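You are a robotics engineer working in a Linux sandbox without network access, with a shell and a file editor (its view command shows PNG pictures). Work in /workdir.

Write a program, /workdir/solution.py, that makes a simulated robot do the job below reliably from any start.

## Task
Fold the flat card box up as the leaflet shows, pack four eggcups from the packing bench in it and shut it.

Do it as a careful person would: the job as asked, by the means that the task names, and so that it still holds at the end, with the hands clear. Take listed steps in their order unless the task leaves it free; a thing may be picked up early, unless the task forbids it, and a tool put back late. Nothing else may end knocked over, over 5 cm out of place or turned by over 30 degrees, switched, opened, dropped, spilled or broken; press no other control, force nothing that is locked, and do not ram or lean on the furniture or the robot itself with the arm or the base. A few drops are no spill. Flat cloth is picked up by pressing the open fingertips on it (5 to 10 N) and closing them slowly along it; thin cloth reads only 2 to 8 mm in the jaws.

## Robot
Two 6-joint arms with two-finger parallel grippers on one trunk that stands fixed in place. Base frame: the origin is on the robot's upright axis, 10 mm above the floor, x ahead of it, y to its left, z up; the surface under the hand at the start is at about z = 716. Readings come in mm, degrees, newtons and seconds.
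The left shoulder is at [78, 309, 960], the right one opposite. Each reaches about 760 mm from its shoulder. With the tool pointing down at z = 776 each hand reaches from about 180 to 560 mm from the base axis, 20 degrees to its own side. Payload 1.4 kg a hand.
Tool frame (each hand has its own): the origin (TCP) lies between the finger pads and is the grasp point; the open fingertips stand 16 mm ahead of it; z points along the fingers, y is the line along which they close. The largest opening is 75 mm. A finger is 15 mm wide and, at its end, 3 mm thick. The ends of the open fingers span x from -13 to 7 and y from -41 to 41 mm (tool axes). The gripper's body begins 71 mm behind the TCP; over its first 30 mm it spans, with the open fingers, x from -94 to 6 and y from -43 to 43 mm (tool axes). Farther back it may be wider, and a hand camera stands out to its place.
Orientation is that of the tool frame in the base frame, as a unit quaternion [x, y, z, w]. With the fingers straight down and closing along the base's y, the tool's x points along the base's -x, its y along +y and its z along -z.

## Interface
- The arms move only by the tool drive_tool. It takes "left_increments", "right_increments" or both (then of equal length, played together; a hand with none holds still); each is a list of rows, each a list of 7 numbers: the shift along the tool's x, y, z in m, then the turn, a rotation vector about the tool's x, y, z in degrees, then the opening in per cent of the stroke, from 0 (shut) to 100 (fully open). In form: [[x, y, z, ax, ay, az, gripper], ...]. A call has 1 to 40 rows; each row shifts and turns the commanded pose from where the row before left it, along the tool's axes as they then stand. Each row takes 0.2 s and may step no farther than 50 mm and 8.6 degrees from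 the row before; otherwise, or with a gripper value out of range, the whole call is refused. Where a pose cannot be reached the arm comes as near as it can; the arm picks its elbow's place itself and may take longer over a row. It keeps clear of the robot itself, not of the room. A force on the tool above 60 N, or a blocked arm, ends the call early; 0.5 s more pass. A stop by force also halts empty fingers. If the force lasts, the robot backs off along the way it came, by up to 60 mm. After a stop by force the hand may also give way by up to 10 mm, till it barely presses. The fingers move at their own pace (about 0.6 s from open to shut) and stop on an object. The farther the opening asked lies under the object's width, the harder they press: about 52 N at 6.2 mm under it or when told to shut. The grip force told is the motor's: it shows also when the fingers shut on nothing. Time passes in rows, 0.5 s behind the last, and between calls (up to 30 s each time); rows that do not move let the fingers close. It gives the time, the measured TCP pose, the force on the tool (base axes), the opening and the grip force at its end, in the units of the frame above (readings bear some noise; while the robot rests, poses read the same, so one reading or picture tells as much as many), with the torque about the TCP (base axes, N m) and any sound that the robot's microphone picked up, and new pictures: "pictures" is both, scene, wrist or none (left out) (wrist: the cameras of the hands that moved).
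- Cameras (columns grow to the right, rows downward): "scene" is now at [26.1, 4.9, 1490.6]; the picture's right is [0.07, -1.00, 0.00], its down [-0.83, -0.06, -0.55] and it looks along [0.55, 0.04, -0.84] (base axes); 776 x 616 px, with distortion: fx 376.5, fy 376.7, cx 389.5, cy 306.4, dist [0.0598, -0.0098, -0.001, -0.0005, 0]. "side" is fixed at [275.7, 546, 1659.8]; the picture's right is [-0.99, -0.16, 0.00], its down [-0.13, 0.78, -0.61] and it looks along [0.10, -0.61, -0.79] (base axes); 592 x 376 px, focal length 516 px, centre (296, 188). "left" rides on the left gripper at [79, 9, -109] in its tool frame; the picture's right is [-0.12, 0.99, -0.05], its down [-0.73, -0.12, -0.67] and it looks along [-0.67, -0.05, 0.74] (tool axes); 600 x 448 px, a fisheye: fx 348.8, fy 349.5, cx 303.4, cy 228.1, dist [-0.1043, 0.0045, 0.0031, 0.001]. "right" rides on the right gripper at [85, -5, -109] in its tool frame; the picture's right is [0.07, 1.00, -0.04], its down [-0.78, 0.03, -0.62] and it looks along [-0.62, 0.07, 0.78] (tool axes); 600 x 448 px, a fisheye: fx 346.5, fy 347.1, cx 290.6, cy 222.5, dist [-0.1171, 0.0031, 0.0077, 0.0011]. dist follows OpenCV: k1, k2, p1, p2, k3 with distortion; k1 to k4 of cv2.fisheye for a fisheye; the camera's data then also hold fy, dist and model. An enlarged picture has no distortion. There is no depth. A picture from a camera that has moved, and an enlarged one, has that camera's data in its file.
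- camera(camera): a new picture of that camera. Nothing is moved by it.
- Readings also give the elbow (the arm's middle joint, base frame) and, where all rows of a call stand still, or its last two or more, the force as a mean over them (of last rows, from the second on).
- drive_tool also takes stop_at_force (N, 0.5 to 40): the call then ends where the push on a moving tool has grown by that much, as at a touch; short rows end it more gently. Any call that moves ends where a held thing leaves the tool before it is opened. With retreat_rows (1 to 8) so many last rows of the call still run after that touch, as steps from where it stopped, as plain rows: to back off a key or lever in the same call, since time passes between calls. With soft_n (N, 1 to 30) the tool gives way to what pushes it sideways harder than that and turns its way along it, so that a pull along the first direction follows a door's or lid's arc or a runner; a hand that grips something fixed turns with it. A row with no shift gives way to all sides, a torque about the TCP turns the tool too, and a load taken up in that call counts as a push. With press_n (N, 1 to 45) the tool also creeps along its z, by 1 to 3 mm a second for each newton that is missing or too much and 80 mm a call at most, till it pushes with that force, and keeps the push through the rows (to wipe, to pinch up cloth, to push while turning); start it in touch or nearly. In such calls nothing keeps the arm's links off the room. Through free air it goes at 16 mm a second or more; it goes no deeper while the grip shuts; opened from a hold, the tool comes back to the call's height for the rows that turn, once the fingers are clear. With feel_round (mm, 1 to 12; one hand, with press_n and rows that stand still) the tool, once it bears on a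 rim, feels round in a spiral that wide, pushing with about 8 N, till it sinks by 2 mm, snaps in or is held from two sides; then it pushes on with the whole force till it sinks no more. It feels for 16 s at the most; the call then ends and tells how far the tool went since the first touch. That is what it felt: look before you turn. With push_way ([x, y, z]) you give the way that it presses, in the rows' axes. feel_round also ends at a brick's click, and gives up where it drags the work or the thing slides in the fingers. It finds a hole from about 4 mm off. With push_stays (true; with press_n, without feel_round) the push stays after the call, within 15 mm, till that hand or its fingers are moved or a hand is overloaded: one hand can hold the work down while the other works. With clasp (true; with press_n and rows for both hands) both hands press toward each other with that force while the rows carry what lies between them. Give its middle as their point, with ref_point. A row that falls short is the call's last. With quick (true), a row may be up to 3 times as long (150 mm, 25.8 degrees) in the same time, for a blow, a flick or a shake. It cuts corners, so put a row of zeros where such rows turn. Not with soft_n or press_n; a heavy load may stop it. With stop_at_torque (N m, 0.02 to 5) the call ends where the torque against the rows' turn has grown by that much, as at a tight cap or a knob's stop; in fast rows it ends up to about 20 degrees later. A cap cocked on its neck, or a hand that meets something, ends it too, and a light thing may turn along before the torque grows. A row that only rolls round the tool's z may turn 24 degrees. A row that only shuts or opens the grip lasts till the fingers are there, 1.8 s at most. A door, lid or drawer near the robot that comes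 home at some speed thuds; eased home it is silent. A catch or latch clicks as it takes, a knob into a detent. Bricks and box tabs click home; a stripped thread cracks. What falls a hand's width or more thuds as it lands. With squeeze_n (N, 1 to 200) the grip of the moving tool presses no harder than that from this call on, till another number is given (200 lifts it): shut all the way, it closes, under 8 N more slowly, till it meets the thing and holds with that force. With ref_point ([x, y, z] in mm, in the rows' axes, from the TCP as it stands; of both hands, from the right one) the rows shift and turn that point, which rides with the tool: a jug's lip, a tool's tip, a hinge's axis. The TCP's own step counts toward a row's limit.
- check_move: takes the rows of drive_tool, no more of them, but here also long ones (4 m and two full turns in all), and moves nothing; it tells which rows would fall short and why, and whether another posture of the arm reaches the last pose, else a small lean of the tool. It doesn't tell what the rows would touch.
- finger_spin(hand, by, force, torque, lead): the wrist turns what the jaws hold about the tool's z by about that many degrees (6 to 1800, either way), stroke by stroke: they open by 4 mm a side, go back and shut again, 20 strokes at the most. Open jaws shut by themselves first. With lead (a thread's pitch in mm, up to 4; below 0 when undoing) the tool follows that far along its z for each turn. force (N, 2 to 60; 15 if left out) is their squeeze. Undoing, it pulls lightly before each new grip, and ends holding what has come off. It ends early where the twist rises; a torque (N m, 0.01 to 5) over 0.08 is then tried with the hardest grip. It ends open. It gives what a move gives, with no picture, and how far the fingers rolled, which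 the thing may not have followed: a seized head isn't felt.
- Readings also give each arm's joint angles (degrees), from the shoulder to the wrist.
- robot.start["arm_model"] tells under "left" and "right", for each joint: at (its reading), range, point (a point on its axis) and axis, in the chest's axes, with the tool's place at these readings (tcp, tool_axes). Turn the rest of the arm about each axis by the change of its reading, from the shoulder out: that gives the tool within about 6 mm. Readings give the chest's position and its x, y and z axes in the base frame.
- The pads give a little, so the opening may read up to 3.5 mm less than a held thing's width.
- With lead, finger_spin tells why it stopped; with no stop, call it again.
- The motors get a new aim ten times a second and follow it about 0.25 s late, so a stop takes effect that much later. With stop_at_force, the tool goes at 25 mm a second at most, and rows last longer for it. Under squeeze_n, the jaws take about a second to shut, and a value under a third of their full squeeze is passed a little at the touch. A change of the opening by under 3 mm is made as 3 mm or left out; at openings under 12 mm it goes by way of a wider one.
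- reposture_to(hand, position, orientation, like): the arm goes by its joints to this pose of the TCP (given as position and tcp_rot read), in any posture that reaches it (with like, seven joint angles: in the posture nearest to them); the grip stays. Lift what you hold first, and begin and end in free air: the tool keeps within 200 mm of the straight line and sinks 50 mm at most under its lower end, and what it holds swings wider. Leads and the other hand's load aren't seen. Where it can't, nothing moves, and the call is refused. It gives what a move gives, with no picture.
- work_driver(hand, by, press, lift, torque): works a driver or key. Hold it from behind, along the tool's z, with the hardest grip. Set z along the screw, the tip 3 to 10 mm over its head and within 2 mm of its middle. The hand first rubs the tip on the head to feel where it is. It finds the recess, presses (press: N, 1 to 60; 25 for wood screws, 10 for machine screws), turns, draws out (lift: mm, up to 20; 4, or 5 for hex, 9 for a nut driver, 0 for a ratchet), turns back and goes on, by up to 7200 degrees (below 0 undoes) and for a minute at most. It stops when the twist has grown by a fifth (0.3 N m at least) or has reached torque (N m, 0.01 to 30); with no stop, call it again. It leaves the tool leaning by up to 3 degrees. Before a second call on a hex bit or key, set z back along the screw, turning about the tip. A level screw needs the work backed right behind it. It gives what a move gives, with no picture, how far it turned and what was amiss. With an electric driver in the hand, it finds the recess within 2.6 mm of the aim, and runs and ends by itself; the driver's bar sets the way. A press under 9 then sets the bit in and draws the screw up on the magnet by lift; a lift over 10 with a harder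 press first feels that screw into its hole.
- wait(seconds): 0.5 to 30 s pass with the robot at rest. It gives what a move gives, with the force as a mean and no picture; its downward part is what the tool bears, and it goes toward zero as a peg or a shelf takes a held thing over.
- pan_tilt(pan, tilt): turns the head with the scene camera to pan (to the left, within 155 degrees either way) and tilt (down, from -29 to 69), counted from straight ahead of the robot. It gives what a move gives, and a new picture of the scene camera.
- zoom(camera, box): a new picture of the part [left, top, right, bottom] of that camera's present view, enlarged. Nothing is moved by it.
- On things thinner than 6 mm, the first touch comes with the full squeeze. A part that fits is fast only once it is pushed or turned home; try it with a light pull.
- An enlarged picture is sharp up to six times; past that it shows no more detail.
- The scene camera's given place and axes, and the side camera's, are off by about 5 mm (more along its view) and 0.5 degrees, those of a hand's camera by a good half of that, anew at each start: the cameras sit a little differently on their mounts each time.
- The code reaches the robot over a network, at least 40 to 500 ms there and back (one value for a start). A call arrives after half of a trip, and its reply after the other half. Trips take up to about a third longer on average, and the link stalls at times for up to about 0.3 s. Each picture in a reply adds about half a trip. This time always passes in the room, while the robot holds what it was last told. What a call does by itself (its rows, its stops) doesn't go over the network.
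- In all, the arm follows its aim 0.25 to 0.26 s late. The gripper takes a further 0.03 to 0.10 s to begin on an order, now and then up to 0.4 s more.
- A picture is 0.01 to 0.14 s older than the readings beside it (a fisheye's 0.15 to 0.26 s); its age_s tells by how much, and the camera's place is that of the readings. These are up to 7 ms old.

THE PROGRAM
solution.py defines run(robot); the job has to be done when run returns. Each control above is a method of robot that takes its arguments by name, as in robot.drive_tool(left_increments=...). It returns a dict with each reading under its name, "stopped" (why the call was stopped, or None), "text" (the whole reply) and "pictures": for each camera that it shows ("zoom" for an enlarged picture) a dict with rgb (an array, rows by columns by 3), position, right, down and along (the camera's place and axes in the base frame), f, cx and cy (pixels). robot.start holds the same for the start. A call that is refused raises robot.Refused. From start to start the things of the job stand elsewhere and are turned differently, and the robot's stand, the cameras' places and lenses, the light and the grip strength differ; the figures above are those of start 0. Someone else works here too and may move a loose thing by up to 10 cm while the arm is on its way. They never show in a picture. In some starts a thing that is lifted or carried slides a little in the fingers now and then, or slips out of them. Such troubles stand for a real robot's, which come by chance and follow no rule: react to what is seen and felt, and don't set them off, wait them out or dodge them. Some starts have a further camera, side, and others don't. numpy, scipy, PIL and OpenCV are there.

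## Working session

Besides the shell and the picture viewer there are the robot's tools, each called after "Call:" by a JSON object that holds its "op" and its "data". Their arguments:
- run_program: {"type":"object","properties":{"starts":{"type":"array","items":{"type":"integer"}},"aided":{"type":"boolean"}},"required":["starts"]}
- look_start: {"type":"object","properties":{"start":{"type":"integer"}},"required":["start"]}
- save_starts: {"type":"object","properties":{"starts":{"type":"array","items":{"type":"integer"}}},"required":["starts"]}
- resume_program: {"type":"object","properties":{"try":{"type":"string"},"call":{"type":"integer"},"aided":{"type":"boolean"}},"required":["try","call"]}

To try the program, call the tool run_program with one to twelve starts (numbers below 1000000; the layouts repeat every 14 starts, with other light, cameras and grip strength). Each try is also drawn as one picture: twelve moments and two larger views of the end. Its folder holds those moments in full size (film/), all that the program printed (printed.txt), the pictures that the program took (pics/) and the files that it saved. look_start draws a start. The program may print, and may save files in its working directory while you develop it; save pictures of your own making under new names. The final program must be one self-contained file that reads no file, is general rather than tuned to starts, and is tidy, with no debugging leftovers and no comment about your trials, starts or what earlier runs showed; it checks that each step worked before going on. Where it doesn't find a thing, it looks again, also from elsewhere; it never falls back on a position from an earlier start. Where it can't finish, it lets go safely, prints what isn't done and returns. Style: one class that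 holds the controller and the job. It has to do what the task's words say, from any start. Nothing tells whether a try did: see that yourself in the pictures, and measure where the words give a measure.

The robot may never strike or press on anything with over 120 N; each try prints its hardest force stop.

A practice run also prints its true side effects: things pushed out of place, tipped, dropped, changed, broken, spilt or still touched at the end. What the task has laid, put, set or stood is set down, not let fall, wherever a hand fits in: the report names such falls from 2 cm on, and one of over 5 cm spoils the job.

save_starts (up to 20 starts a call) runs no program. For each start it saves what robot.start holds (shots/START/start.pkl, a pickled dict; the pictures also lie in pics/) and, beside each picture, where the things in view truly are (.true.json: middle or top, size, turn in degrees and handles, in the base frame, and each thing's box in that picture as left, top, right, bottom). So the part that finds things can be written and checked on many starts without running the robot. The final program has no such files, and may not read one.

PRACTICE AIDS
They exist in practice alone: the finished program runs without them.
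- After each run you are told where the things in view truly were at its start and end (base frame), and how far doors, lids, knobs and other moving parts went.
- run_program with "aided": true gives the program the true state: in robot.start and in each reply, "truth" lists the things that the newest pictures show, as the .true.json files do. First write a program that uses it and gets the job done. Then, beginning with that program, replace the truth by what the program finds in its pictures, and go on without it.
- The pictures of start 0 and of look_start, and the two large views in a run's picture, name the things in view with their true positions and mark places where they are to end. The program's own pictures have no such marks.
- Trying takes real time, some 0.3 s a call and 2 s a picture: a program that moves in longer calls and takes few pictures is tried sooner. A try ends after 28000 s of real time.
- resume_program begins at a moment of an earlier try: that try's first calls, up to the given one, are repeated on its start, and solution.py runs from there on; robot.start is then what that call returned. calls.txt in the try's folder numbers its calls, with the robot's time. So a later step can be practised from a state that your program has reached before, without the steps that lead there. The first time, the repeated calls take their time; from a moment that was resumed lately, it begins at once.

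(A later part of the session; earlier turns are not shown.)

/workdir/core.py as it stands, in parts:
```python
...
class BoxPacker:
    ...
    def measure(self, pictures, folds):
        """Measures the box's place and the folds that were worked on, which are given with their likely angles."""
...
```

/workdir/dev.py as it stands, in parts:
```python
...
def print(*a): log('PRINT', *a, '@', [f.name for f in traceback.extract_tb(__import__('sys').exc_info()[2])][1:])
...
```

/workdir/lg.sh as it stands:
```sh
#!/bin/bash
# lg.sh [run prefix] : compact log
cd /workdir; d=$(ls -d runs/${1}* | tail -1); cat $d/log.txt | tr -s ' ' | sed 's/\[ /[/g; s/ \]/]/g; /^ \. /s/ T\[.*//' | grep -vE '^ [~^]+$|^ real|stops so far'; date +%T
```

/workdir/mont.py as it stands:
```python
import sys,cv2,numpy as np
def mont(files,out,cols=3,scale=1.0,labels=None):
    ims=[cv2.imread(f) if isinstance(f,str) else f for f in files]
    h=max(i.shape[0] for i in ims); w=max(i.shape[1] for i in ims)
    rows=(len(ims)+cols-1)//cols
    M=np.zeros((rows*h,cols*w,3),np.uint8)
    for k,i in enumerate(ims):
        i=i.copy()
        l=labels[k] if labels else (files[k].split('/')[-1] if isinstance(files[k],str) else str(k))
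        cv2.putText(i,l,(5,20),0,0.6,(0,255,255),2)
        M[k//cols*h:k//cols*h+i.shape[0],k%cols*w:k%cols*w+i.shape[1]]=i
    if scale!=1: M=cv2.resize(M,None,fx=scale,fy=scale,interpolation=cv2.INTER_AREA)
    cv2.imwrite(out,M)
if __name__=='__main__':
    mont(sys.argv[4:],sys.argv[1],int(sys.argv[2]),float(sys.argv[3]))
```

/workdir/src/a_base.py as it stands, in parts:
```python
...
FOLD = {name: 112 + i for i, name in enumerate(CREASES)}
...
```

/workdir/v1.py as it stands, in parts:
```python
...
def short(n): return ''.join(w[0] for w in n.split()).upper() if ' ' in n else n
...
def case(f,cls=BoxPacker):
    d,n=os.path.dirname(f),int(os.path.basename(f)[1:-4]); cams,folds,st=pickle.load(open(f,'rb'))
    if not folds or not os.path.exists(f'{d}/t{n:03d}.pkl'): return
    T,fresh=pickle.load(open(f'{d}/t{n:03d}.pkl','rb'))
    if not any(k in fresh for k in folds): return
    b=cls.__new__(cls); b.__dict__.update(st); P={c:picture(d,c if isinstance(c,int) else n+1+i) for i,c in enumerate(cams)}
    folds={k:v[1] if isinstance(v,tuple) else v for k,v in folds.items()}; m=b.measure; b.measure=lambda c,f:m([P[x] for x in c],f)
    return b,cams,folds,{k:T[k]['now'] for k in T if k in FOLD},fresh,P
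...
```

```bash
cd /workdir && sed -n '174,290p' src/d_see.py; ./lg.sh 076_start142 | sed -n '/^ \. 411/,/checkpoint tuck_ears/p' | cut -c1-200
```

```text
        """Measures the box's place and the folds that were worked on, which are given with their likely angles."""
        still = set(PANELS).difference(*map(branch, folds))
        self.forget([FOLD[name] for name in folds], 4, list(folds.values()))
        self.forget([FOLD[name] for name in FOLD if name not in folds], 1.5)
        self.forget(BOX[[0, 1, 3]], (8, 8, 3))
        doubt = self.doubt.copy()
        if not sum(self.fit(picture, still)[0] for picture in pictures):
            return False
        for name, likely in folds.items():
            self.state[FOLD[name]] = max(np.arange(-60 if "ear" in name else 0, 111, 2.5), key=lambda angle:
                                         self.support(pictures, name, angle) - abs(angle - likely) / 15)
        self.doubt = doubt
        return sum(self.fit(picture)[0] for picture in pictures) > 25

    def gauge_mount(self, hand):
        """Corrects a hand camera's place on its bracket by where it sees the fingertips over the card."""
        ahead = bearing(self.spot(0, 0) - self.model[hand]["point"][0]) - self.state[BOX[3]]
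        self.visit(hand, self.way(32 * EZ - 50 * heading(ahead) - 10 * EY, down(ahead, 20, ahead), STROKE))
        whole = self.shoot(hand)
        for side in (1, -1):
            tcp, tool = self.true_pose(hand, whole["q"])
            apex = (tcp + tool @ [6.5, side * (self.reply[hand + "_opening"] / 2 + 1.5), TIP[2]])[None]
            picture = self.shoot(hand, np.tile(self.pixels(whole, apex)[0], 2) + (-52, -39, 52, 39))
            light = cv2.GaussianBlur(picture["rgb"][..., 0], (0, 0), 2)
            _, labels = cv2.connectedComponents(np.uint8(light < np.mean(np.percentile(light, (3, 70)))))
            rows, columns = np.nonzero(labels == np.bincount(labels[-1], minlength=2)[1:].argmax() + 1)
            if len(rows) < 2000:
                continue
            miss = (columns[rows < rows.min() + 15].mean(), rows.min()) - self.pixels(picture, apex)[0]
            slopes = self.pixel_slopes(picture, apex)[0]
            slopes[:, np.r_[ARM[hand], JITTER]] = 0
            if np.linalg.norm(miss) < 200:
                self.doubt = self.correct(self.state, slopes, miss, np.full(2, 1 / 16))

    def bench_map(self, picture, lift=0.0, corner=MAP_ORIGIN, shape=(400, 800), step=2.0):
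        """The picture as seen from straight above; the pixel at row r and column c shows corner + step (r, c)."""
        grid = corner + step * np.moveaxis(np.indices(shape), 0, -1)
        at = self.pixels(picture, np.dstack([grid, np.full(shape, self.state[BOX[2]] + lift)])).astype(np.float32)
        return cv2.remap(picture["rgb"].astype(np.float32), at[..., 0], at[..., 1], cv2.INTER_LINEAR)

    def corners(self):
        """The corners of each panel in the room."""
        return [np.array([(*p, THICK / 2) for p in PANELS[name][3]]) @ axes.T + shift
                for name, (axes, shift) in self.frames().items()]

    def find_box(self, picture):
        """Sets the box's place to where its shape best fits a light, yellow patch; gives that fit."""
        view, eye, middle = self.bench_map(picture), self.eye(picture)[0], self.spot(0, 0)
        yellow = cv2.copyMakeBorder(np.clip(1.5 * view[..., 0] - view[..., 2] - 0.3 * view[..., 1], 0, None),
                                    170, 170, 170, 170, cv2.BORDER_REPLICATE)
        fits = []
        for angle in np.arange(-60, 60.1, 2.5):
            self.state[BOX[3]], shape = angle, np.zeros((381, 381), np.float32)
            for corners in self.corners():
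                shadow = eye + (corners - eye) * (middle[2] - eye[2]) / (corners[:, 2:] - eye[2])
                cv2.fillPoly(shape, [np.int32(np.round((shadow - middle)[:, 1::-1] / 2)) + 190], 1)
            kernel = shape - cv2.GaussianBlur(shape, (0, 0), 6)
            _, score, _, at = cv2.minMaxLoc(cv2.matchTemplate(yellow, 2 * kernel / np.abs(kernel).sum(), cv2.TM_CCORR))
            fits.append((score, *MAP_ORIGIN + 2 * (np.array(at[::-1]) + 20), angle))
        self.forget(BOX[[0, 1, 3]], (30, 30, 5), max(fits)[1:])
        return max(fits)[0]

    def overview(self):
        """An enlarged picture of the box from the head."""
        at = self.pixels(self.scene, np.vstack(self.corners()))
        half = max(np.ptp(at, axis=0) / (2, 1.6)) + 22
        return self.shoot("scene", np.tile((at.min(0) + at.max(0)) / 2, 2) + half * np.array([-1, -0.8, 1, 0.8]))

    def find_paper(self, picture):
        """The places that white things such as the leaflet cover: as light as the card, but bluer."""
        view = cv2.blur(self.bench_map(picture), (3, 3))[::4, ::4]
        card = sample(picture["rgb"].astype(float), self.pixels(picture, self.spot(0, 0)[None]))[0]
        white = (view[..., 1] > 0.8 * card[1]) & (view[..., 2] * card[0] > 1.15 * card[2] * view[..., 0])
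        places = MAP_ORIGIN + 8 * np.argwhere(cv2.morphologyEx(np.uint8(white), cv2.MORPH_OPEN, np.ones((3, 3))))
        return np.vstack([places[places[:, 0] > 400], (1000, 0)])

    def find_cups(self, picture, middle=(480, 100), half=400):
        """The feet of the eggcups about a place, the clearest first.  Each shows as a light ring with a dark inside."""
        def shifted(image, by):
            return np.roll(image, -np.round(by[:2]).astype(int), (0, 1))

        corner = np.subtract(middle[:2], half)
        view = self.bench_map(picture, CUP_HEIGHT, corner, (2 * half, 2 * half), 1.0)
        light, rings = np.log(cv2.GaussianBlur(view[..., 1:].mean(2), (0, 0), 1.2) + 20), np.zeros((4, *view.shape[:2]))
        for out in map(heading, range(0, 360, 10)):
            ridge = np.clip(light - np.maximum(shifted(light, -6 * out) + 0.05, shifted(light, 5 * out)), -0.05, 0.2)
            rings += [shifted(ridge, radius * out) / (36 * 0.2) for radius in (20, 21.5, 23, 24.5)]
        score, cups = cv2.GaussianBlur(rings.max(0), (0, 0), 1), []
        while score.max() > 0.3:
            at = np.unravel_index(score.argmax(), score.shape)
            self.scores = getattr(self, "scores", []) + [score.max()]  # DEV
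            cups.append(np.r_[corner + at, self.state[BOX[2]]])
            cv2.circle(score, (int(at[1]), int(at[0])), 40, 0, -1)
        self.rest = score.max()  # DEV
        return cups

    def find_edge(self, picture, inward, middle, least):
        """The nearest strong, straight change of colour beyond the eggcups, as (inward normal, offset)."""
        light, edges = np.log(picture["rgb"] + 20.0), []
        for normal in map(heading, inward + np.arange(-15, 15.1, 1)):
            offsets = min(cup @ normal for cup in self.cups) - np.arange(10, 400, 2)
            along = np.cross(EZ, normal)
            points = (offsets[:, None, None] * normal + (middle @ along + np.arange(-200, 200, 4)[:, None]) * along
                      + self.state[BOX[2]] * EZ)
            strips = sample(light, self.pixels(picture, points)).reshape(len(offsets), 10, -1, 3).mean(2)
            sums = np.cumsum(np.nan_to_num(strips, nan=3), 0)
            steps = np.median(np.linalg.norm(sums[12:] - 2 * sums[6:-6] + sums[:-12], axis=2), 1) / 6
            edges += [(step, offset - middle @ normal, normal, offset) for step, offset in zip(steps, offsets[6:] - 1)]
        least = min(least, 0.8 * max(edge[0] for edge in edges))
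        strong = [edge for edge in edges if edge[0] > least]
        nearest = max(edge[1] for edge in strong)
        self.rest = max((edge for edge in strong if edge[1] > nearest - 20), key=lambda edge: edge[0])[0]  # DEV
        return max((edge for edge in strong if edge[1] > nearest - 20), key=lambda edge: edge[0])[2:]
 . 411 30 u 25.1 v -60 z -0.9 Fu -5.3 Fv 8.3 Fz -9.1 g 0.0 36
 . 413 top u 2.0 v -57 z 1.9 Fu -5.8 Fv 33.5 Fz -44.5 g 16.7 0
 . 414 off u -0.1 v -56 z 3.0 Fu -3.8 Fv 6.0 Fz -0.1 g 57.2 0
420 LOOK s157/171 l87/109 [398. -15. 1.6] err [-2.2 5.4 0.4] NS=77(76) NFE=103(6) 
== checkpoint tuck_ears call 420 t 1076.6 T[400 -20 723 1 t0] rim=-1.2 inner=16.8 flap=26.2? FS=86.3 FFE=86.2 FBE=84.3 FW=23.5? NS=76.2 NFE=5.8 NBE=85.7 NW=19.8?
```

```bash
cd /workdir && ./lg.sh 076_start145 | sed -n '/checkpoint get_ready/,$p' | cut -c1-200 | grep -vE "mount|cal s|cal r|cal l| pinched |torque" | head -32
```

```text
== checkpoint get_ready call 79 t 182.7 T[358 -174 717 32 t0] 
 edges [(-3, 225), (-86, -387)] home [370. -5. 0.]
84 LOOK r116/135 [359. -169.9 32.3] err [1. 3.7 0.5] 
 . 87 a 28 u 42.2 v -2 z 20.8 Fu -5.1 Fv 1.1 Fz -29.3 g 60.5 18
 . 91 a 50 u 27.5 v -3 z 34.2 Fu -3.5 Fv 1.2 Fz -21.4 g 53.8 10
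97 LOOK s321/341 r176/201 [354.6 -174.2 33.6] err [-0.8 4.6 0.4] FS=25(28) 
101 LOOK r104/129 [356.2 -174.4 33.8] err [0.8 4.4 0.5] 
 . 104 a 28 u 32.7 v -2 z 15.3 Fu -6.6 Fv 1.6 Fz -25.3 g 41.3 18
 . 108 a 50 u 18.9 v -3 z 26.5 Fu -4.7 Fv 1.8 Fz -19.2 g 41.3 12
114 LOOK s305/341 r171/203 [344.4 -183.4 35.5] err [0.6 5.6 0.3] FS=33(34) 
118 LOOK r96/124 [345.7 -183.7 35.6] err [1.9 5.3 0.4] 
 . 121 a 28 u 30.6 v 23 z 14.1 Fu -6.0 Fv 1.4 Fz -28.2 g 37.4 23
 . 125 a 50 u 15.1 v 22 z 25.1 Fu -2.5 Fv 1.2 Fz -23.0 g 39.4 14
131 LOOK s289/341 r145/188 [333.8 -193.3 37.2] err [2. 6.7 0.3] FS=38(38) 
135 LOOK r98/118 [334.9 -193.6 37.4] err [3.1 6.4 0.5] 
 . 138 a 28 u 24.0 v -25 z 11.4 Fu -5.6 Fv 1.4 Fz -27.8 g 34.3 27
 . 142 a 30 u 27.7 v -27 z 16.2 Fu -4.7 Fv 1.4 Fz -28.7 g 43.3 17
148 LOOK s273/341 r147/192 [319.1 -203.9 38.2] err [3.5 7.9 0.6] FS=28(28) 
153 LOOK r91/128 [320.3 -203.8 38.2] err [4.7 8. 0.5] 
 . 156 a 28 u 29.7 v -1 z 15.4 Fu -5.9 Fv 1.5 Fz -29.4 g 40.6 26
 . 160 a 50 u 14.2 v -3 z 24.8 Fu -4.3 Fv 1.9 Fz -21.4 g 38.2 12
166 LOOK s264/341 r133/191 [308.1 -214. 39.4] err [4.7 8.4 0.5] FS=39(39) 
PRINT While trying to slide the blank between the hands: the far side does not stay folded @ ['fetch_blank', 'break_crease', 'fold']
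171 LOOK r80/117 [308.8 -214.2 39.6] err [5.4 8.2 0.6] 
 . 174 a 28 u 29.2 v -2 z 13.6 Fu -7.5 Fv 2.4 Fz -25.9 g 33.5 18
 . 178 a 30 u 25.3 v -2 z 14.7 Fu -6.3 Fv 2.2 Fz -27.8 g 37.4 11
184 LOOK s254/341 r122/185 [300.6 -221.2 40.3] err [5.4 8.8 0.7] FS=40(40) 
189 LOOK r75/114 [301. -221.4 40.4] err [5.8 8.6 0.8] 
 . 192 a 28 u 23.9 v 22 z 14.0 Fu -6.5 Fv 1.9 Fz -30.0 g 32.4 20
 . 196 a 50 u 12.0 v 22 z 23.3 Fu -4.0 Fv 2.1 Fz -21.6 g 35.1 13
202 LOOK s258/365 r90/162 [291.1 -232. 41.4] err [6.5 9.4 0.5] FS=43(43) 
207 LOOK r71/115 [291.4 -232.6 41.6] err [6.8 8.8 0.7] 
```

```bash
cd /workdir; for d in runs/07[0-6]_start*; do echo -n "$(basename $d): "; sed -n '/checkpoint get_ready/,/checkpoint fetch_blank/p' $d/log.txt | grep -oE "T\[[0-9]+ -?[0-9]+ [0-9]+ -?[0-9]+|[NF]S=[0-9]+\([0-9]+\)| a [345][0-9]|drag" | head -24 | tr '\n' ' ' | tr -s ' '; echo; done | grep -v ': $'
```

```text
076_start140: T[380 -240 717 -17 T[381 -240 717 -17 T[380 -240 717 -17 T[381 -240 717 -17 a 50 T[374 -238 717 -17 FS=22(23) T[375 -238 717 -17 T[372 -237 717 -17 T[373 -237 717 -17 a 50 T[366 -235 717 -17 FS=30(31) T[369 -236 717 -17 T[366 -234 717 -17 T[367 -234 717 -17 a 50 T[366 -234 717 -17 FS=43(43) T[369 -235 717 -17 T[366 -233 717 -17 T[367 -233 717 -18 a 50 T[367 -233 717 -18 
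076_start141: T[502 -292 727 -2 T[500 -292 727 -2 T[501 -291 727 -2 T[500 -291 727 -2 a 38 T[501 -291 727 -2 NS=18(20) T[498 -291 727 -2 T[497 -291 727 -2 T[497 -291 727 -2 a 38 T[497 -291 727 -2 NS=29(30) T[496 -291 727 -2 T[498 -291 727 -1 T[498 -291 727 -2 a 38 T[500 -291 727 -1 NS=31(32) T[497 -291 727 -1 T[499 -291 727 -1 T[499 -291 727 -1 a 42 T[500 -291 727 -1 
076_start142: T[516 -275 723 17 T[513 -276 723 17 T[514 -275 723 17 T[512 -276 723 17 a 38 T[512 -276 723 17 NS=21(22) T[510 -277 723 17 T[510 -277 723 17 T[508 -278 723 17 a 42 T[510 -277 723 17 NS=29(30) T[509 -278 723 17 T[511 -278 723 17 T[511 -278 723 17 a 38 T[511 -278 723 17 NS=32(33) T[506 -279 723 17 T[509 -278 723 17 T[508 -279 723 17 a 42 T[511 -278 723 17 
076_start143: T[494 -183 720 25 T[490 -184 720 25 T[491 -184 720 25 T[489 -184 720 25 a 42 T[489 -184 720 25 NS=20(21) T[486 -185 720 25 T[486 -185 720 26 T[484 -185 720 26 a 42 T[489 -183 720 26 NS=29(30) T[485 -185 720 26 T[487 -185 720 26 T[485 -185 720 26 a 42 T[487 -185 720 26 NS=66(66) drag T[402 -15 720 -1 
076_start144: T[351 -161 718 -9 T[354 -161 718 -9 T[353 -161 718 -9 T[354 -161 718 -9 a 50 T[348 -160 718 -9 FS=22(22) T[352 -161 718 -9 T[351 -161 718 -9 T[351 -161 718 -9 a 50 T[343 -160 718 -9 FS=31(32) T[345 -160 718 -9 T[343 -159 718 -9 T[346 -160 718 -9 a 50 T[341 -158 718 -10 FS=41(41) T[343 -158 718 -10 T[344 -158 719 -9 FS=58(58) drag T[389 -11 718 1 
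076_start145: T[358 -174 717 32 T[361 -172 717 32 T[359 -175 717 33 T[361 -174 717 33 a 50 T[356 -178 717 33 FS=25(28) T[359 -177 717 33 T[352 -182 717 34 T[353 -183 717 35 a 50 T[345 -188 717 35 FS=33(34) T[349 -186 717 35 T[342 -192 717 36 T[339 -196 717 37 a 50 T[332 -200 717 37 FS=38(38) T[338 -197 717 37 T[325 -204 717 37 T[323 -207 739 38 a 30 T[319 -208 717 37 
076_start146: T[439 -276 720 22 T[435 -278 720 22 T[436 -278 720 22 T[433 -278 720 22 a 50 T[443 -275 720 22 NS=21(22) T[440 -276 720 22 T[440 -276 720 22 T[435 -277 720 22 a 46 T[445 -273 720 23 NS=32(34) T[442 -274 720 22 T[443 -274 720 22 T[441 -274 720 22 a 46 T[446 -273 720 22 NS=65(65) drag T[391 -6 720 -1 
```

```bash
cd /workdir && cat v2.py; cat v1.py; ./py v2.py 076s142:420
```

```text
from v1 import *
ims=[]
for a in sys.argv[1:]:
    r,n=a.split(':'); b,cams,folds,T,fresh,P=case('runs/%s/m%03d.pkl'%(r.replace('s','_start'),int(n)))
    b.measure(cams,folds); print(a,[(short(k),round(b.state[FOLD[k]]),T[k]) for k in folds])
    if os.environ.get('TRUE'):
        for k in T: b.state[FOLD[k]]=T[k]
    for c in cams:
        p=P[c]; b.contrasts(p,b.state,PANELS,3); at=b.at; k=list(folds)[0]
        u=b.pixels(p,np.vstack([x for nm,x in zip(b.frames(),b.corners()) if nm in branch(k)])); m=np.clip((u.min(0)+u.max(0))/2,50,500); h=min(250,max(np.ptp(u,axis=0))/2+25); s=220/h
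        M=np.array([[s,0,220-s*m[0]],[0,s,180-s*m[1]]]); im=cv2.warpAffine(p['rgb'][...,::-1].copy(),M,(440,360),flags=cv2.INTER_CUBIC)
        for x in at@M[:,:2].T+M[:,2]: cv2.circle(im,tuple(np.int32(x.round())),1,(255,0,0),-1)
        ims.append(im)
while len(ims)%4: ims.append(0*ims[0])
cv2.imwrite('tmp/a.png',np.vstack([np.hstack(ims[i:i+4]) for i in range(0,len(ims),4)]))
import pickle,glob,sys,os,time
from core import *
np.set_printoptions(precision=1,suppress=True,linewidth=200)
def short(n): return ''.join(w[0] for w in n.split()).upper() if ' ' in n else n
def picture(d,n):
    p,_=pickle.load(open(f'{d}/p{n:03d}.pkl','rb')); p['rgb']=cv2.imread(glob.glob(f'{d}/p{n:03d}_*.jpg')[0])[...,::-1]; p['red']=cv2.GaussianBlur(p['rgb'][..., 0].astype(np.float32), (0, 0), 0.9); return p
def case(f,cls=BoxPacker):
    d,n=os.path.dirname(f),int(os.path.basename(f)[1:-4]); cams,folds,st=pickle.load(open(f,'rb'))
    if not folds or not os.path.exists(f'{d}/t{n:03d}.pkl'): return
    T,fresh=pickle.load(open(f'{d}/t{n:03d}.pkl','rb'))
    if not any(k in fresh for k in folds): return
    b=cls.__new__(cls); b.__dict__.update(st); P={c:picture(d,c if isinstance(c,int) else n+1+i) for i,c in enumerate(cams)}
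    folds={k:v[1] if isinstance(v,tuple) else v for k,v in folds.items()}; m=b.measure; b.measure=lambda c,f:m([P[x] for x in c],f)
    return b,cams,folds,{k:T[k]['now'] for k in T if k in FOLD},fresh,P
def one(f):
    c=case(f)
    if not c: return
    b,cams,folds,T,fresh,P=c
    for k in T:
        if k not in folds and k in fresh and abs(T[k]-b.state[FOLD[k]])>12: b.state[FOLD[k]]=T[k]
    ok=b.measure(cams,folds)
    return f,ok,[(k,b.state[FOLD[k]],T[k]) for k in folds if k in fresh]
if __name__=='__main__':
    from multiprocessing import Pool
    F=sorted(f for a in sys.argv[1:] for f in glob.glob(f'runs/{a}*/m*.pkl')); F=[f for f in F if not any(s in f and lo<int(f[-7:-4])<hi for s,lo,hi in (('067_start1/',265,999),('067_start13',420,999),('067_start5',260,420),('065_start4',640,999),('067_start7',490,999),('067_start4',580,999)))]; t=time.time()
    R=[r for r in Pool(2).map(one,F) if r]; E={}
    for f,ok,L in R:
        if ok:
            for k,a,tr in L: E.setdefault(short(k),[]).append(a-tr)
    print(' | '.join(f[5:-4].replace('_start','s').replace('/m',':')+' '+('' if ok else 'LOST ')+' '.join('%s=%.0f(%.0f)'%(short(k),a,tr) for k,a,tr in L if abs(a-tr)>6) for f,ok,L in R if not ok or any(abs(a-tr)>6 for k,a,tr in L)))
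    print(len(R),'cases %.0fs'%(time.time()-t),' '.join('%s n%d %.1f±%.1f'%(k,len(e),np.median(e),1.5*np.median(np.abs(e-np.median(e)))) for k,e in E.items()))
076s142:420 [('NS', 77, 76.2), ('NFE', 103, 5.8)]
```

View /workdir/tmp/a.png

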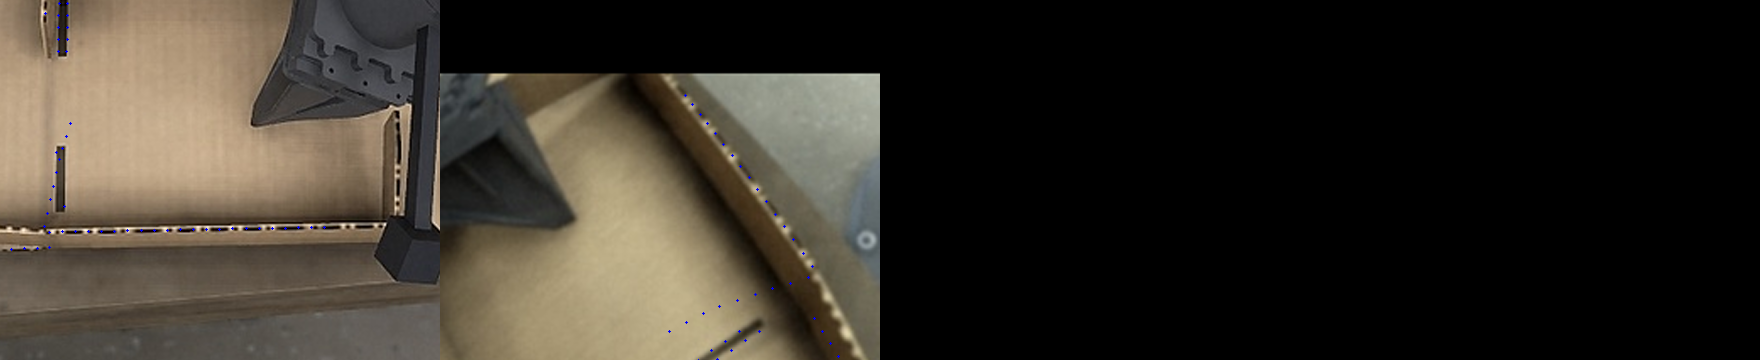

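```bash
cd /workdir && cat > v5.py <<'E'
from v1 import *
for a in sys.argv[1:]:
    r,n=a.split(':'); b,cams,folds,T,fresh,P=case('runs/%s/m%03d.pkl'%(r.replace('s','_start'),int(n)))
    S=b.support; rec={}
    def sup(p,name,angle):
        v=[S([x],name,angle) for x in p]; rec.setdefault(name,[]).append((angle,*v)); return sum(v)
    b.support=sup; b.measure(cams,folds)
    for k,v in rec.items():
        if abs(b.state[FOLD[k]]-T[k])>6: print(a,short(k),round(b.state[FOLD[k]]),T[k],' '.join('%d:'%x[0]+'/'.join('%.0f'%y for y in x[1:]) for x in v if x[0]%5==0))
E
./py v5.py 076s142:420 076s142:364; ./py v1.py 076; sed -n '110,208p' src/a_base.py
```

```text
076s142:420 NFE 103 5.8 -60:2/3 -55:2/3 -50:1/2 -45:2/-0 -40:1/-1 -35:1/1 -30:2/2 -25:2/0 -20:3/-0 -15:4/-1 -10:4/-0 -5:4/1 0:5/3 5:5/5 10:5/5 15:3/3 20:3/2 25:3/3 30:2/3 35:2/4 40:3/4 45:2/3 50:1/3 55:1/3 60:1/3 65:1/3 70:1/3 75:1/3 80:1/5 85:1/5 90:1/3 95:2/3 100:4/3 105:4/3 110:4/3
076s142:364 NFE -20 -39.1 -60:1/1 -55:-0/1 -50:-0/1 -45:0/1 -40:1/0 -35:1/0 -30:0/0 -25:0/0 -20:1/0 -15:1/0 -10:0/1 -5:0/1 0:0/1 5:0/1 10:0/1 15:0/1 20:0/1 25:0/1 30:0/1 35:0/1 40:0/1 45:0/1 50:0/1 55:0/1 60:0/-0 65:0/-0 70:-0/-0 75:-1/-0 80:-1/-0 85:-1/-0 90:-1/-0 95:-1/-0 100:1/-0 105:2/0 110:2/0
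076s140:315 FFE=-20(-3) | 076s140:335 FFE=-31(-42) | 076s140:357 NFE=-20(-39) | 076s141:353 NFE=-20(-37) | 076s142:364 NFE=-20(-39) | 076s142:420 NFE=103(6) | 076s146:339 NFE=-18(-37) | 076s146:538 flap=68(60)
129 cases 90s FS n39 -0.5±0.5 inner n28 -2.2±1.2 FW n8 -0.1±0.9 flap n8 -1.3±2.3 NS n36 0.6±1.1 NW n8 -0.0±2.1 FFE n14 1.7±1.3 FBE n14 0.2±0.8 NFE n12 2.1±7.1 NBE n12 -0.1±0.3 front n22 1.1±0.2 back n2 0.5±0.2

def down(yaw, lean=0.0, toward=0.0):
    """Tool axes: fingers down with the camera looking along yaw, then leant so that they point toward a bearing."""
    return turn(lean * heading(toward - 90)) @ turn(yaw * EZ) @ np.diag([-1.0, 1.0, -1.0])


def project(picture, local):
    """The pixels of points that are given in a camera's own axes."""
    x, y, z = np.moveaxis(np.asarray(local, float), -1, 0)
    k = picture.get("dist")
    if picture.get("model") == "fisheye":
        r = np.hypot(x, y) + 1e-9
        t = np.minimum(np.arctan2(r, z), 1.5)
        s = t * (1 + k[0] * t ** 2 + k[1] * t ** 4 + k[2] * t ** 6 + k[3] * t ** 8) / r
        x, y = x * s, y * s
    else:
        x, y = x / np.maximum(z, 1e-3), y / np.maximum(z, 1e-3)
        if k is not None:
            r = np.minimum(x * x + y * y, 3)
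            s = 1 + k[0] * r + k[1] * r ** 2 + k[4] * r ** 3
            x, y = (x * s + 2 * k[2] * x * y + k[3] * (r + 2 * x * x),
                    y * s + 2 * k[3] * x * y + k[2] * (r + 2 * y * y))
    return np.stack([picture["f"] * x + picture["cx"], picture.get("fy", picture["f"]) * y + picture["cy"]], -1)


def sample(image, pixels):
    """An image's values at pixels; NaN outside it."""
    at = [pixels[..., 1], pixels[..., 0]]
    if image.ndim == 2:
        return map_coordinates(image, at, order=1, cval=np.nan)
    return np.stack([map_coordinates(image[..., i], at, order=1, cval=np.nan) for i in range(image.shape[2])], -1)


def branch(name):
    """A panel and all that hang on it."""
    return [name] + [leaf for child in CREASES if PANELS[child][0] == name for leaf in branch(child)]


def chart():
    """A map of the flat blank with two pixels to the mm that holds each panel's number, or -1."""
    image = np.full((1400, 600), -1, np.int32)
    for i, outline in [*enumerate(panel[3] for panel in PANELS.values()), *((-1, slot) for slot in SLOTS)]:
        cv2.fillPoly(image, [np.int32(np.round(2 * np.add(outline, (150, 350))))], i)
    return image


def panel_at(points, image=chart()):
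    column, row = np.clip(np.round(2 * (points[..., :2] + (150, 350))), 0, (599, 1399)).astype(int).T
    return image[row, column]


def edge_samples(name):
    """Points along a flat panel's edges, the way out of it at each, and the crease that lies there, or -1."""
    points, outs = [], []
    for outline in [PANELS[name][3]] + (SLOTS if name == "floor" else []):
        corners = np.array([(*p, THICK / 2) for p in outline])
        for a, b in zip(corners, np.roll(corners, -1, 0)):
            length = np.linalg.norm(b - a)
            for t in np.linspace(3, length - 3, int(length / 6)) if length > 8 else []:
                points.append(a + t * unit(b - a))
                outs.append(np.cross(unit(b - a), EZ))
    points, outs = np.array(points), np.array(outs)
    beyond = panel_at(points + outs)
    return points, outs, np.where(beyond < 0, -1, np.maximum(beyond, list(PANELS).index(name)) - 1)


EDGES = {name: edge_samples(name) for name in PANELS if name != "rim"}


class BoxPacker:
    """The controller of two soft arms, an estimate of arms, cameras and box, and the job itself."""

    def __init__(self, robot):
        self.robot = robot
        self.reply = robot.start
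        self.model = {}
        for hand in HANDS:
            m, chest = robot.start["arm_model"][hand], np.array(robot.start["chest position"])
            self.model[hand] = dict(
                at=np.array(m["at"])[JOINTS], range=np.array(m["range"])[JOINTS],
                point=np.array(m["point"])[JOINTS] + chest, axis=unit(np.array(m["axis"])[JOINTS]),
                tcp=np.array(m["tcp"]) + chest, axes=Rotation.from_matrix(np.array(m["tool_axes"]).T).as_matrix())
            self.model[hand]["range"][2, 0] = 20                         # the elbow stays bent
        spread = np.full(UNKNOWNS, 0.01)
        for hand in HANDS:
            spread[ARM[hand]] = [2, 2, 2, 3, 3, 3] + [0.1, 0.15, 0.8] + [6.0] * 3 + [0.5] * 3 + ([1.0] * 3 + [0.3] * 3) * 5
            spread[MOUNT[hand]] = [3.0] * 3 + [0.3] * 3
        spread[MOUNT["scene"]] = [5, 5, 10, 0.5, 0.5, 0.5]
        spread[BOX] = [100, 100, 15, 30]
        self.state, self.doubt = np.zeros(UNKNOWNS), np.diag(spread ** 2)
        self.state[BOX] = (450, -150, 724, 0)
        self.goal = {hand: self.joints(hand) for hand in HANDS}          # where the joints are meant to be
        self.aim = {hand: self.read_pose(hand) for hand in HANDS}        # the pose that the robot was told
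        self.lead = {hand: np.zeros(6) for hand in HANDS}                # which way each joint last turned
        self.slack = {hand: SLACK for hand in HANDS}
        self.force = {hand: FREE for hand in HANDS}
        self.cups, self.laden, self.clicks = [], False, 0
        self.grip = {hand: min(STROKE, self.reply[hand + "_opening"]) for hand in HANDS}
```

```bash
cd /workdir && ./lg.sh 076_start146 | sed -n '/checkpoint fold_lid/,$p' | cut -c1-200 | grep -v carry | head -48; ./lg.sh 076_start144 | sed -n '/checkpoint pack/,$p' | cut -c1-200
```

```text
== checkpoint fold_lid call 538 t 1383.2 T[392 -4 732 -1 t8] front=89.5? rim=86.2? inner=93.0 back=7.6 flap=60.1 FS=89.1 FFE=89.6? FBE=82.9 FW=95.5 NS=89.1 NFE=89.6? NBE=85.1 NW=94.6
542 LOOK s0/236 [396.3 -8.1 -1.2] err [4.3 -6.1 -0.2] flap=67(60) LOST
543 LOOK s0/236 [396.3 -8.1 -1.2] err [4.3 -6.1 -0.2] flap=67(60) LOST
PRINT While folding the back: the box is not to be seen @ ['pin', 'survey', 'look', 'seek_box']
550 LOOK s146/238 [395.4 -5.5 -1.] err [3.4 -3.5 0.] back=7() flap=67(60) 
552 LOOK s142/228 [395. -3.9 -1.2] err [3. -1.9 -0.2] flap=67(60) 
556 LOOK s128/201 [394.4 -2.4 -1.9] err [2.8 -1.8 -0.2] rim=93(86) 
 . 560 up u -33.9 v -1 z 194.9 Fu -1.5 Fv 0.6 Fz -0.7 g 69.8 0
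 . 561 rest u 157.5 v -2 z 121.3 Fu 0.9 Fv 0.1 Fz 1.3 g 69.8 1
563 LOOK s134/194 [394.2 -2.2 -1.6] err [2.6 -1.6 0.1] rim=93(86) back=32() 
== checkpoint lift_lid call 563 t 1439.0 T[392 -1 720 -2 t0] front=89.4 rim=86.2 inner=93.0 back=90.5? flap=60.1 FS=89.1 FFE=89.6 FBE=84.0 FW=95.5? NS=89.1 NFE=89.6 NBE=85.3 NW=94.6?
 >> 573 stopped in row 5 (left hand): the held thing left the tool; the commanded pose is now the measured one
== checkpoint pack call 623 t 1573.2 T[392 -1 720 -1 t0] front=89.4? rim=86.2? inner=93.0? back=32.2? flap=60.1 FS=89.1? FFE=89.6? FBE=84.0? FW=95.5? NS=89.1? NFE=89.6? NBE=85.3? NW=94.6
 lid (33, 4, 60) 152 230 [31.6 0.2 61.5]
 lid (45, 22, 60) 0 270 [45. 22. 60.]
 lid (50, 45, 60) 0 199 [50. 45. 60.]
 . 630 R u 118.5 v -3 z 10.9 Fu 1.1 Fv 0.3 Fz 0.4 g 27.5 0
 . 630 L u 3.8 v 5 z 41.1 Fu 0.3 Fv 0.0 Fz -0.0 g 0.0 42
 . 631 R u -5.3 v -4 z 33.6 Fu 0.8 Fv 0.3 Fz -1.8 g 75.0 0
 . 631 L u 3.2 v 6 z 39.7 Fu 0.0 Fv -0.2 Fz 0.9 g 0.0 42
 . 633 R u -8.7 v -3 z 36.7 Fu -1.5 Fv 0.1 Fz -3.6 g 75.0 1
 . 633 L u -21.8 v 4 z 67.5 Fu -2.5 Fv 0.0 Fz 0.2 g 0.0 41
 . 634 R u -10.2 v -3 z 35.3 Fu -2.9 Fv 0.0 Fz -12.6 g 71.4 2
 . 634 L u -20.8 v 4 z 63.1 Fu -2.2 Fv 0.2 Fz 2.6 g 0.0 42
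 . 635 R u -14.3 v -2 z 35.0 Fu -3.9 Fv 0.8 Fz -18.0 g 57.6 9
 . 635 L u -10.9 v 5 z 58.3 Fu -1.7 Fv 0.5 Fz 3.2 g 0.0 42
 . 636 R u -16.1 v -1 z 27.4 Fu -0.3 Fv 0.4 Fz -6.3 g 55.0 2
 . 636 L u 5.0 v 6 z 75.3 Fu -1.0 Fv -0.3 Fz -0.6 g 0.0 42
 . 637 R u -13.6 v -1 z 22.5 Fu 0.6 Fv 0.0 Fz -1.5 g 54.7 1
 . 637 L u -30.7 v 5 z 53.7 Fu -0.4 Fv -0.5 Fz -11.8 g 0.0 42
 lid (33, 4, 60) 0 251 [33. 4. 60.]
 lid (45, 22, 60) 0 258 [45. 22. 60.]
 lid (50, 45, 60) 95 199 [50.4 45.3 60.5]
PRINT While trying to shut the lid: the lid does not stay shut @ ['shut']
 lid (33, 4, 60) 70 165 [35.7 6.3 60.]
 lid (45, 22, 60) 0 258 [45. 22. 60.]
 lid (50, 45, 60) 93 199 [49.7 46. 60.]
 . 649 R u 91.3 v -2 z 38.7 Fu 0.3 Fv -0.2 Fz -0.4 g 74.7 0
 . 649 L u 5.7 v 4 z 41.7 Fu -1.2 Fv -0.7 Fz -0.7 g 0.0 41
 . 650 R u -0.3 v -5 z 27.0 Fu 0.7 Fv 0.0 Fz -0.0 g 74.7 0
 . 650 L u 1.7 v 6 z 40.3 Fu 0.9 Fv 0.3 Fz 1.1 g 0.0 41
 . 652 R u -0.4 v -5 z 26.3 Fu -1.4 Fv 0.3 Fz 0.3 g 74.7 0
 . 652 L u -25.4 v 3 z 77.5 Fu -3.0 Fv -0.1 Fz -3.2 g 0.0 41
 . 653 R u -0.6 v -5 z 28.2 Fu -4.0 Fv 0.0 Fz -11.2 g 71.0 1
 . 653 L u -22.9 v 3 z 66.5 Fu -2.2 Fv 0.4 Fz 1.0 g 0.0 41
 . 654 R u -6.7 v -3 z 30.6 Fu -3.9 Fv 0.7 Fz -15.7 g 57.4 9
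 . 654 L u -12.6 v 2 z 62.2 Fu -2.1 Fv 0.5 Fz 1.5 g 0.0 42
 . 655 R u -7.9 v -3 z 21.9 Fu -1.5 Fv 0.2 Fz -5.8 g 54.9 3
== checkpoint pack call 627 t 1583.9 T[383 -5 718 0 t0] front=89.4? rim=87.7? inner=91.5? back=32.3? flap=58.6 FS=89.9? FFE=89.6? FBE=86.0? FW=94.3? NS=89.2? NFE=89.6? NBE=86.9? NW=95.8
 lid (33, 4, 60) 183 291 [29.5 2.6 52.4]
 lid (45, 22, 60) 0 327 [45. 22. 60.]
 lid (50, 45, 60) 114 267 [50.2 45.1 59.5]
 . 634 R u 123.7 v 1 z 12.7 Fu -1.1 Fv 0.1 Fz -0.7 g 28.8 0
 . 634 L u 4.2 v 3 z 43.5 Fu -0.1 Fv 0.3 Fz -0.5 g 0.0 39
 . 635 R u -1.3 v -1 z 31.6 Fu -1.3 Fv 0.1 Fz -2.8 g 75.0 1
 . 635 L u 2.4 v 5 z 43.5 Fu -0.2 Fv -0.2 Fz 0.2 g 0.0 38
 . 637 R u -0.9 v -1 z 33.5 Fu -5.7 Fv 0.8 Fz -5.4 g 74.7 0
 . 637 L u -17.9 v 3 z 66.7 Fu -3.3 Fv 0.1 Fz 0.3 g 0.0 38
 . 638 R u -0.5 v -2 z 36.5 Fu -6.5 Fv 0.7 Fz -14.1 g 71.1 1
 . 638 L u -17.4 v 4 z 62.6 Fu -3.2 Fv -0.1 Fz 2.5 g 0.0 39
 . 639 R u -6.5 v -1 z 20.1 Fu -2.8 Fv -0.2 Fz -13.7 g 57.6 4
 . 639 L u -11.9 v 7 z 59.4 Fu -2.1 Fv -0.5 Fz 2.2 g 0.0 38
 . 640 R u -5.6 v -1 z 20.6 Fu -2.8 Fv 0.0 Fz -6.9 g 55.8 8
 . 640 L u 1.0 v 4 z 79.1 Fu 0.1 Fv -0.2 Fz 1.0 g 0.0 39
 . 641 R u -5.5 v -2 z 20.9 Fu -2.9 Fv -0.0 Fz -5.2 g 55.2 5
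 . 641 L u -22.1 v 8 z 49.7 Fu -1.5 Fv -1.1 Fz -9.8 g 0.0 38
 >> 642 stopped in row 5 (right hand): the held thing left the tool; the commanded pose is now the measured one
 lid (88, 80, 80) 122 250 [91.1 86.1 80.]
 lid (88, 94, 85) 168 300 [81.6 95.4 84.8]
== checkpoint shut call 647 t 1637.9 T[383 3 718 0 t0] front=89.4? rim=87.4? inner=91.7? back=87.6? lid=94.6? flap=85.1? FS=89.9? FFE=89.6? FBE=89.5? FW=93.7? NS=89.7? NFE=89.6? NBE=89.4? NW=95.1?
03:33:12
```

```bash
cd /workdir && ls runs/076_start146/*.jpg | sed 's/.*\/p//; s/.jpg//' | tr '\n' ' ' | tail -c 420; tail -3 runs/076_start146/log.txt | cut -c1-200; D=runs/076_start146; ./py mont.py tmp/a.png 3 0.55 $D/p542_scene.jpg $D/p62[5-6]_scene.jpg $D/p6[4-9]*_scene.jpg
```

```text
cene 491_scene 494_scene 495_scene 499_scene 509_right 511_scene 514_scene 515_scene 519_scene 522_scene 523_scene 527_scene 536_right 538_scene 541_scene 542_scene 543_scene 544_scene 545_scene 546_scene 547_scene 548_scene 549_scene 550_scene 551_scene 552_scene 556_scene 563_scene 567_scene 570_left 577_scene 580_left 591_left 602_left 613_left 623_scene 624_scene 642_scene 643_scene 661_scene 662_scene 680_scene    lid (50, 45, 60) 90 205 [48.9 44.4 60.1]
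PRINT While trying to shut the lid: the lid does not stay shut @ ['shut']
GAVE UP shut[ WARN:0@0.011] global loadsave.cpp:275 findDecoder imread_('runs/076_start146/p62[5-6]_scene.jpg'): can't open/read file: check file path/integrity
Traceback (most recent call last):
  File "/workdir/mont.py", line 15, in <module>
    mont(sys.argv[4:],sys.argv[1],int(sys.argv[2]),float(sys.argv[3]))
    ~~~~^^^^^^^^^^^^^^^^^^^^^^^^^^^^^^^^^^^^^^^^^^^^^^^^^^^^^^^^^^^^^^
  File "/workdir/mont.py", line 4, in mont
    h=max(i.shape[0] for i in ims); w=max(i.shape[1] for i in ims)
  File "/workdir/mont.py", line 4, in <genexpr>
    h=max(i.shape[0] for i in ims); w=max(i.shape[1] for i in ims)
          ^^^^^^^
AttributeError: 'NoneType' object has no attribute 'shape'
```

View /workdir/tmp/a.png

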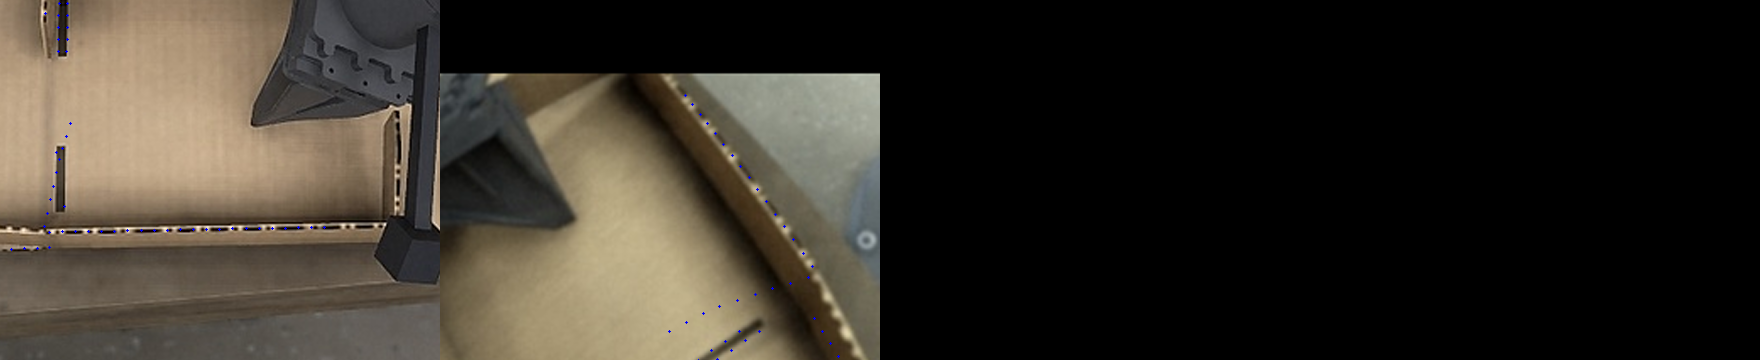

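```bash
cd /workdir && D=runs/076_start146; ./py mont.py tmp/a.png 3 0.55 $D/p542_scene.jpg $D/p624_scene.jpg $D/p642_scene.jpg $D/p661_scene.jpg $D/p680_scene.jpg runs/076_start144/p647_scene.jpg
```

```text
(no output)
```

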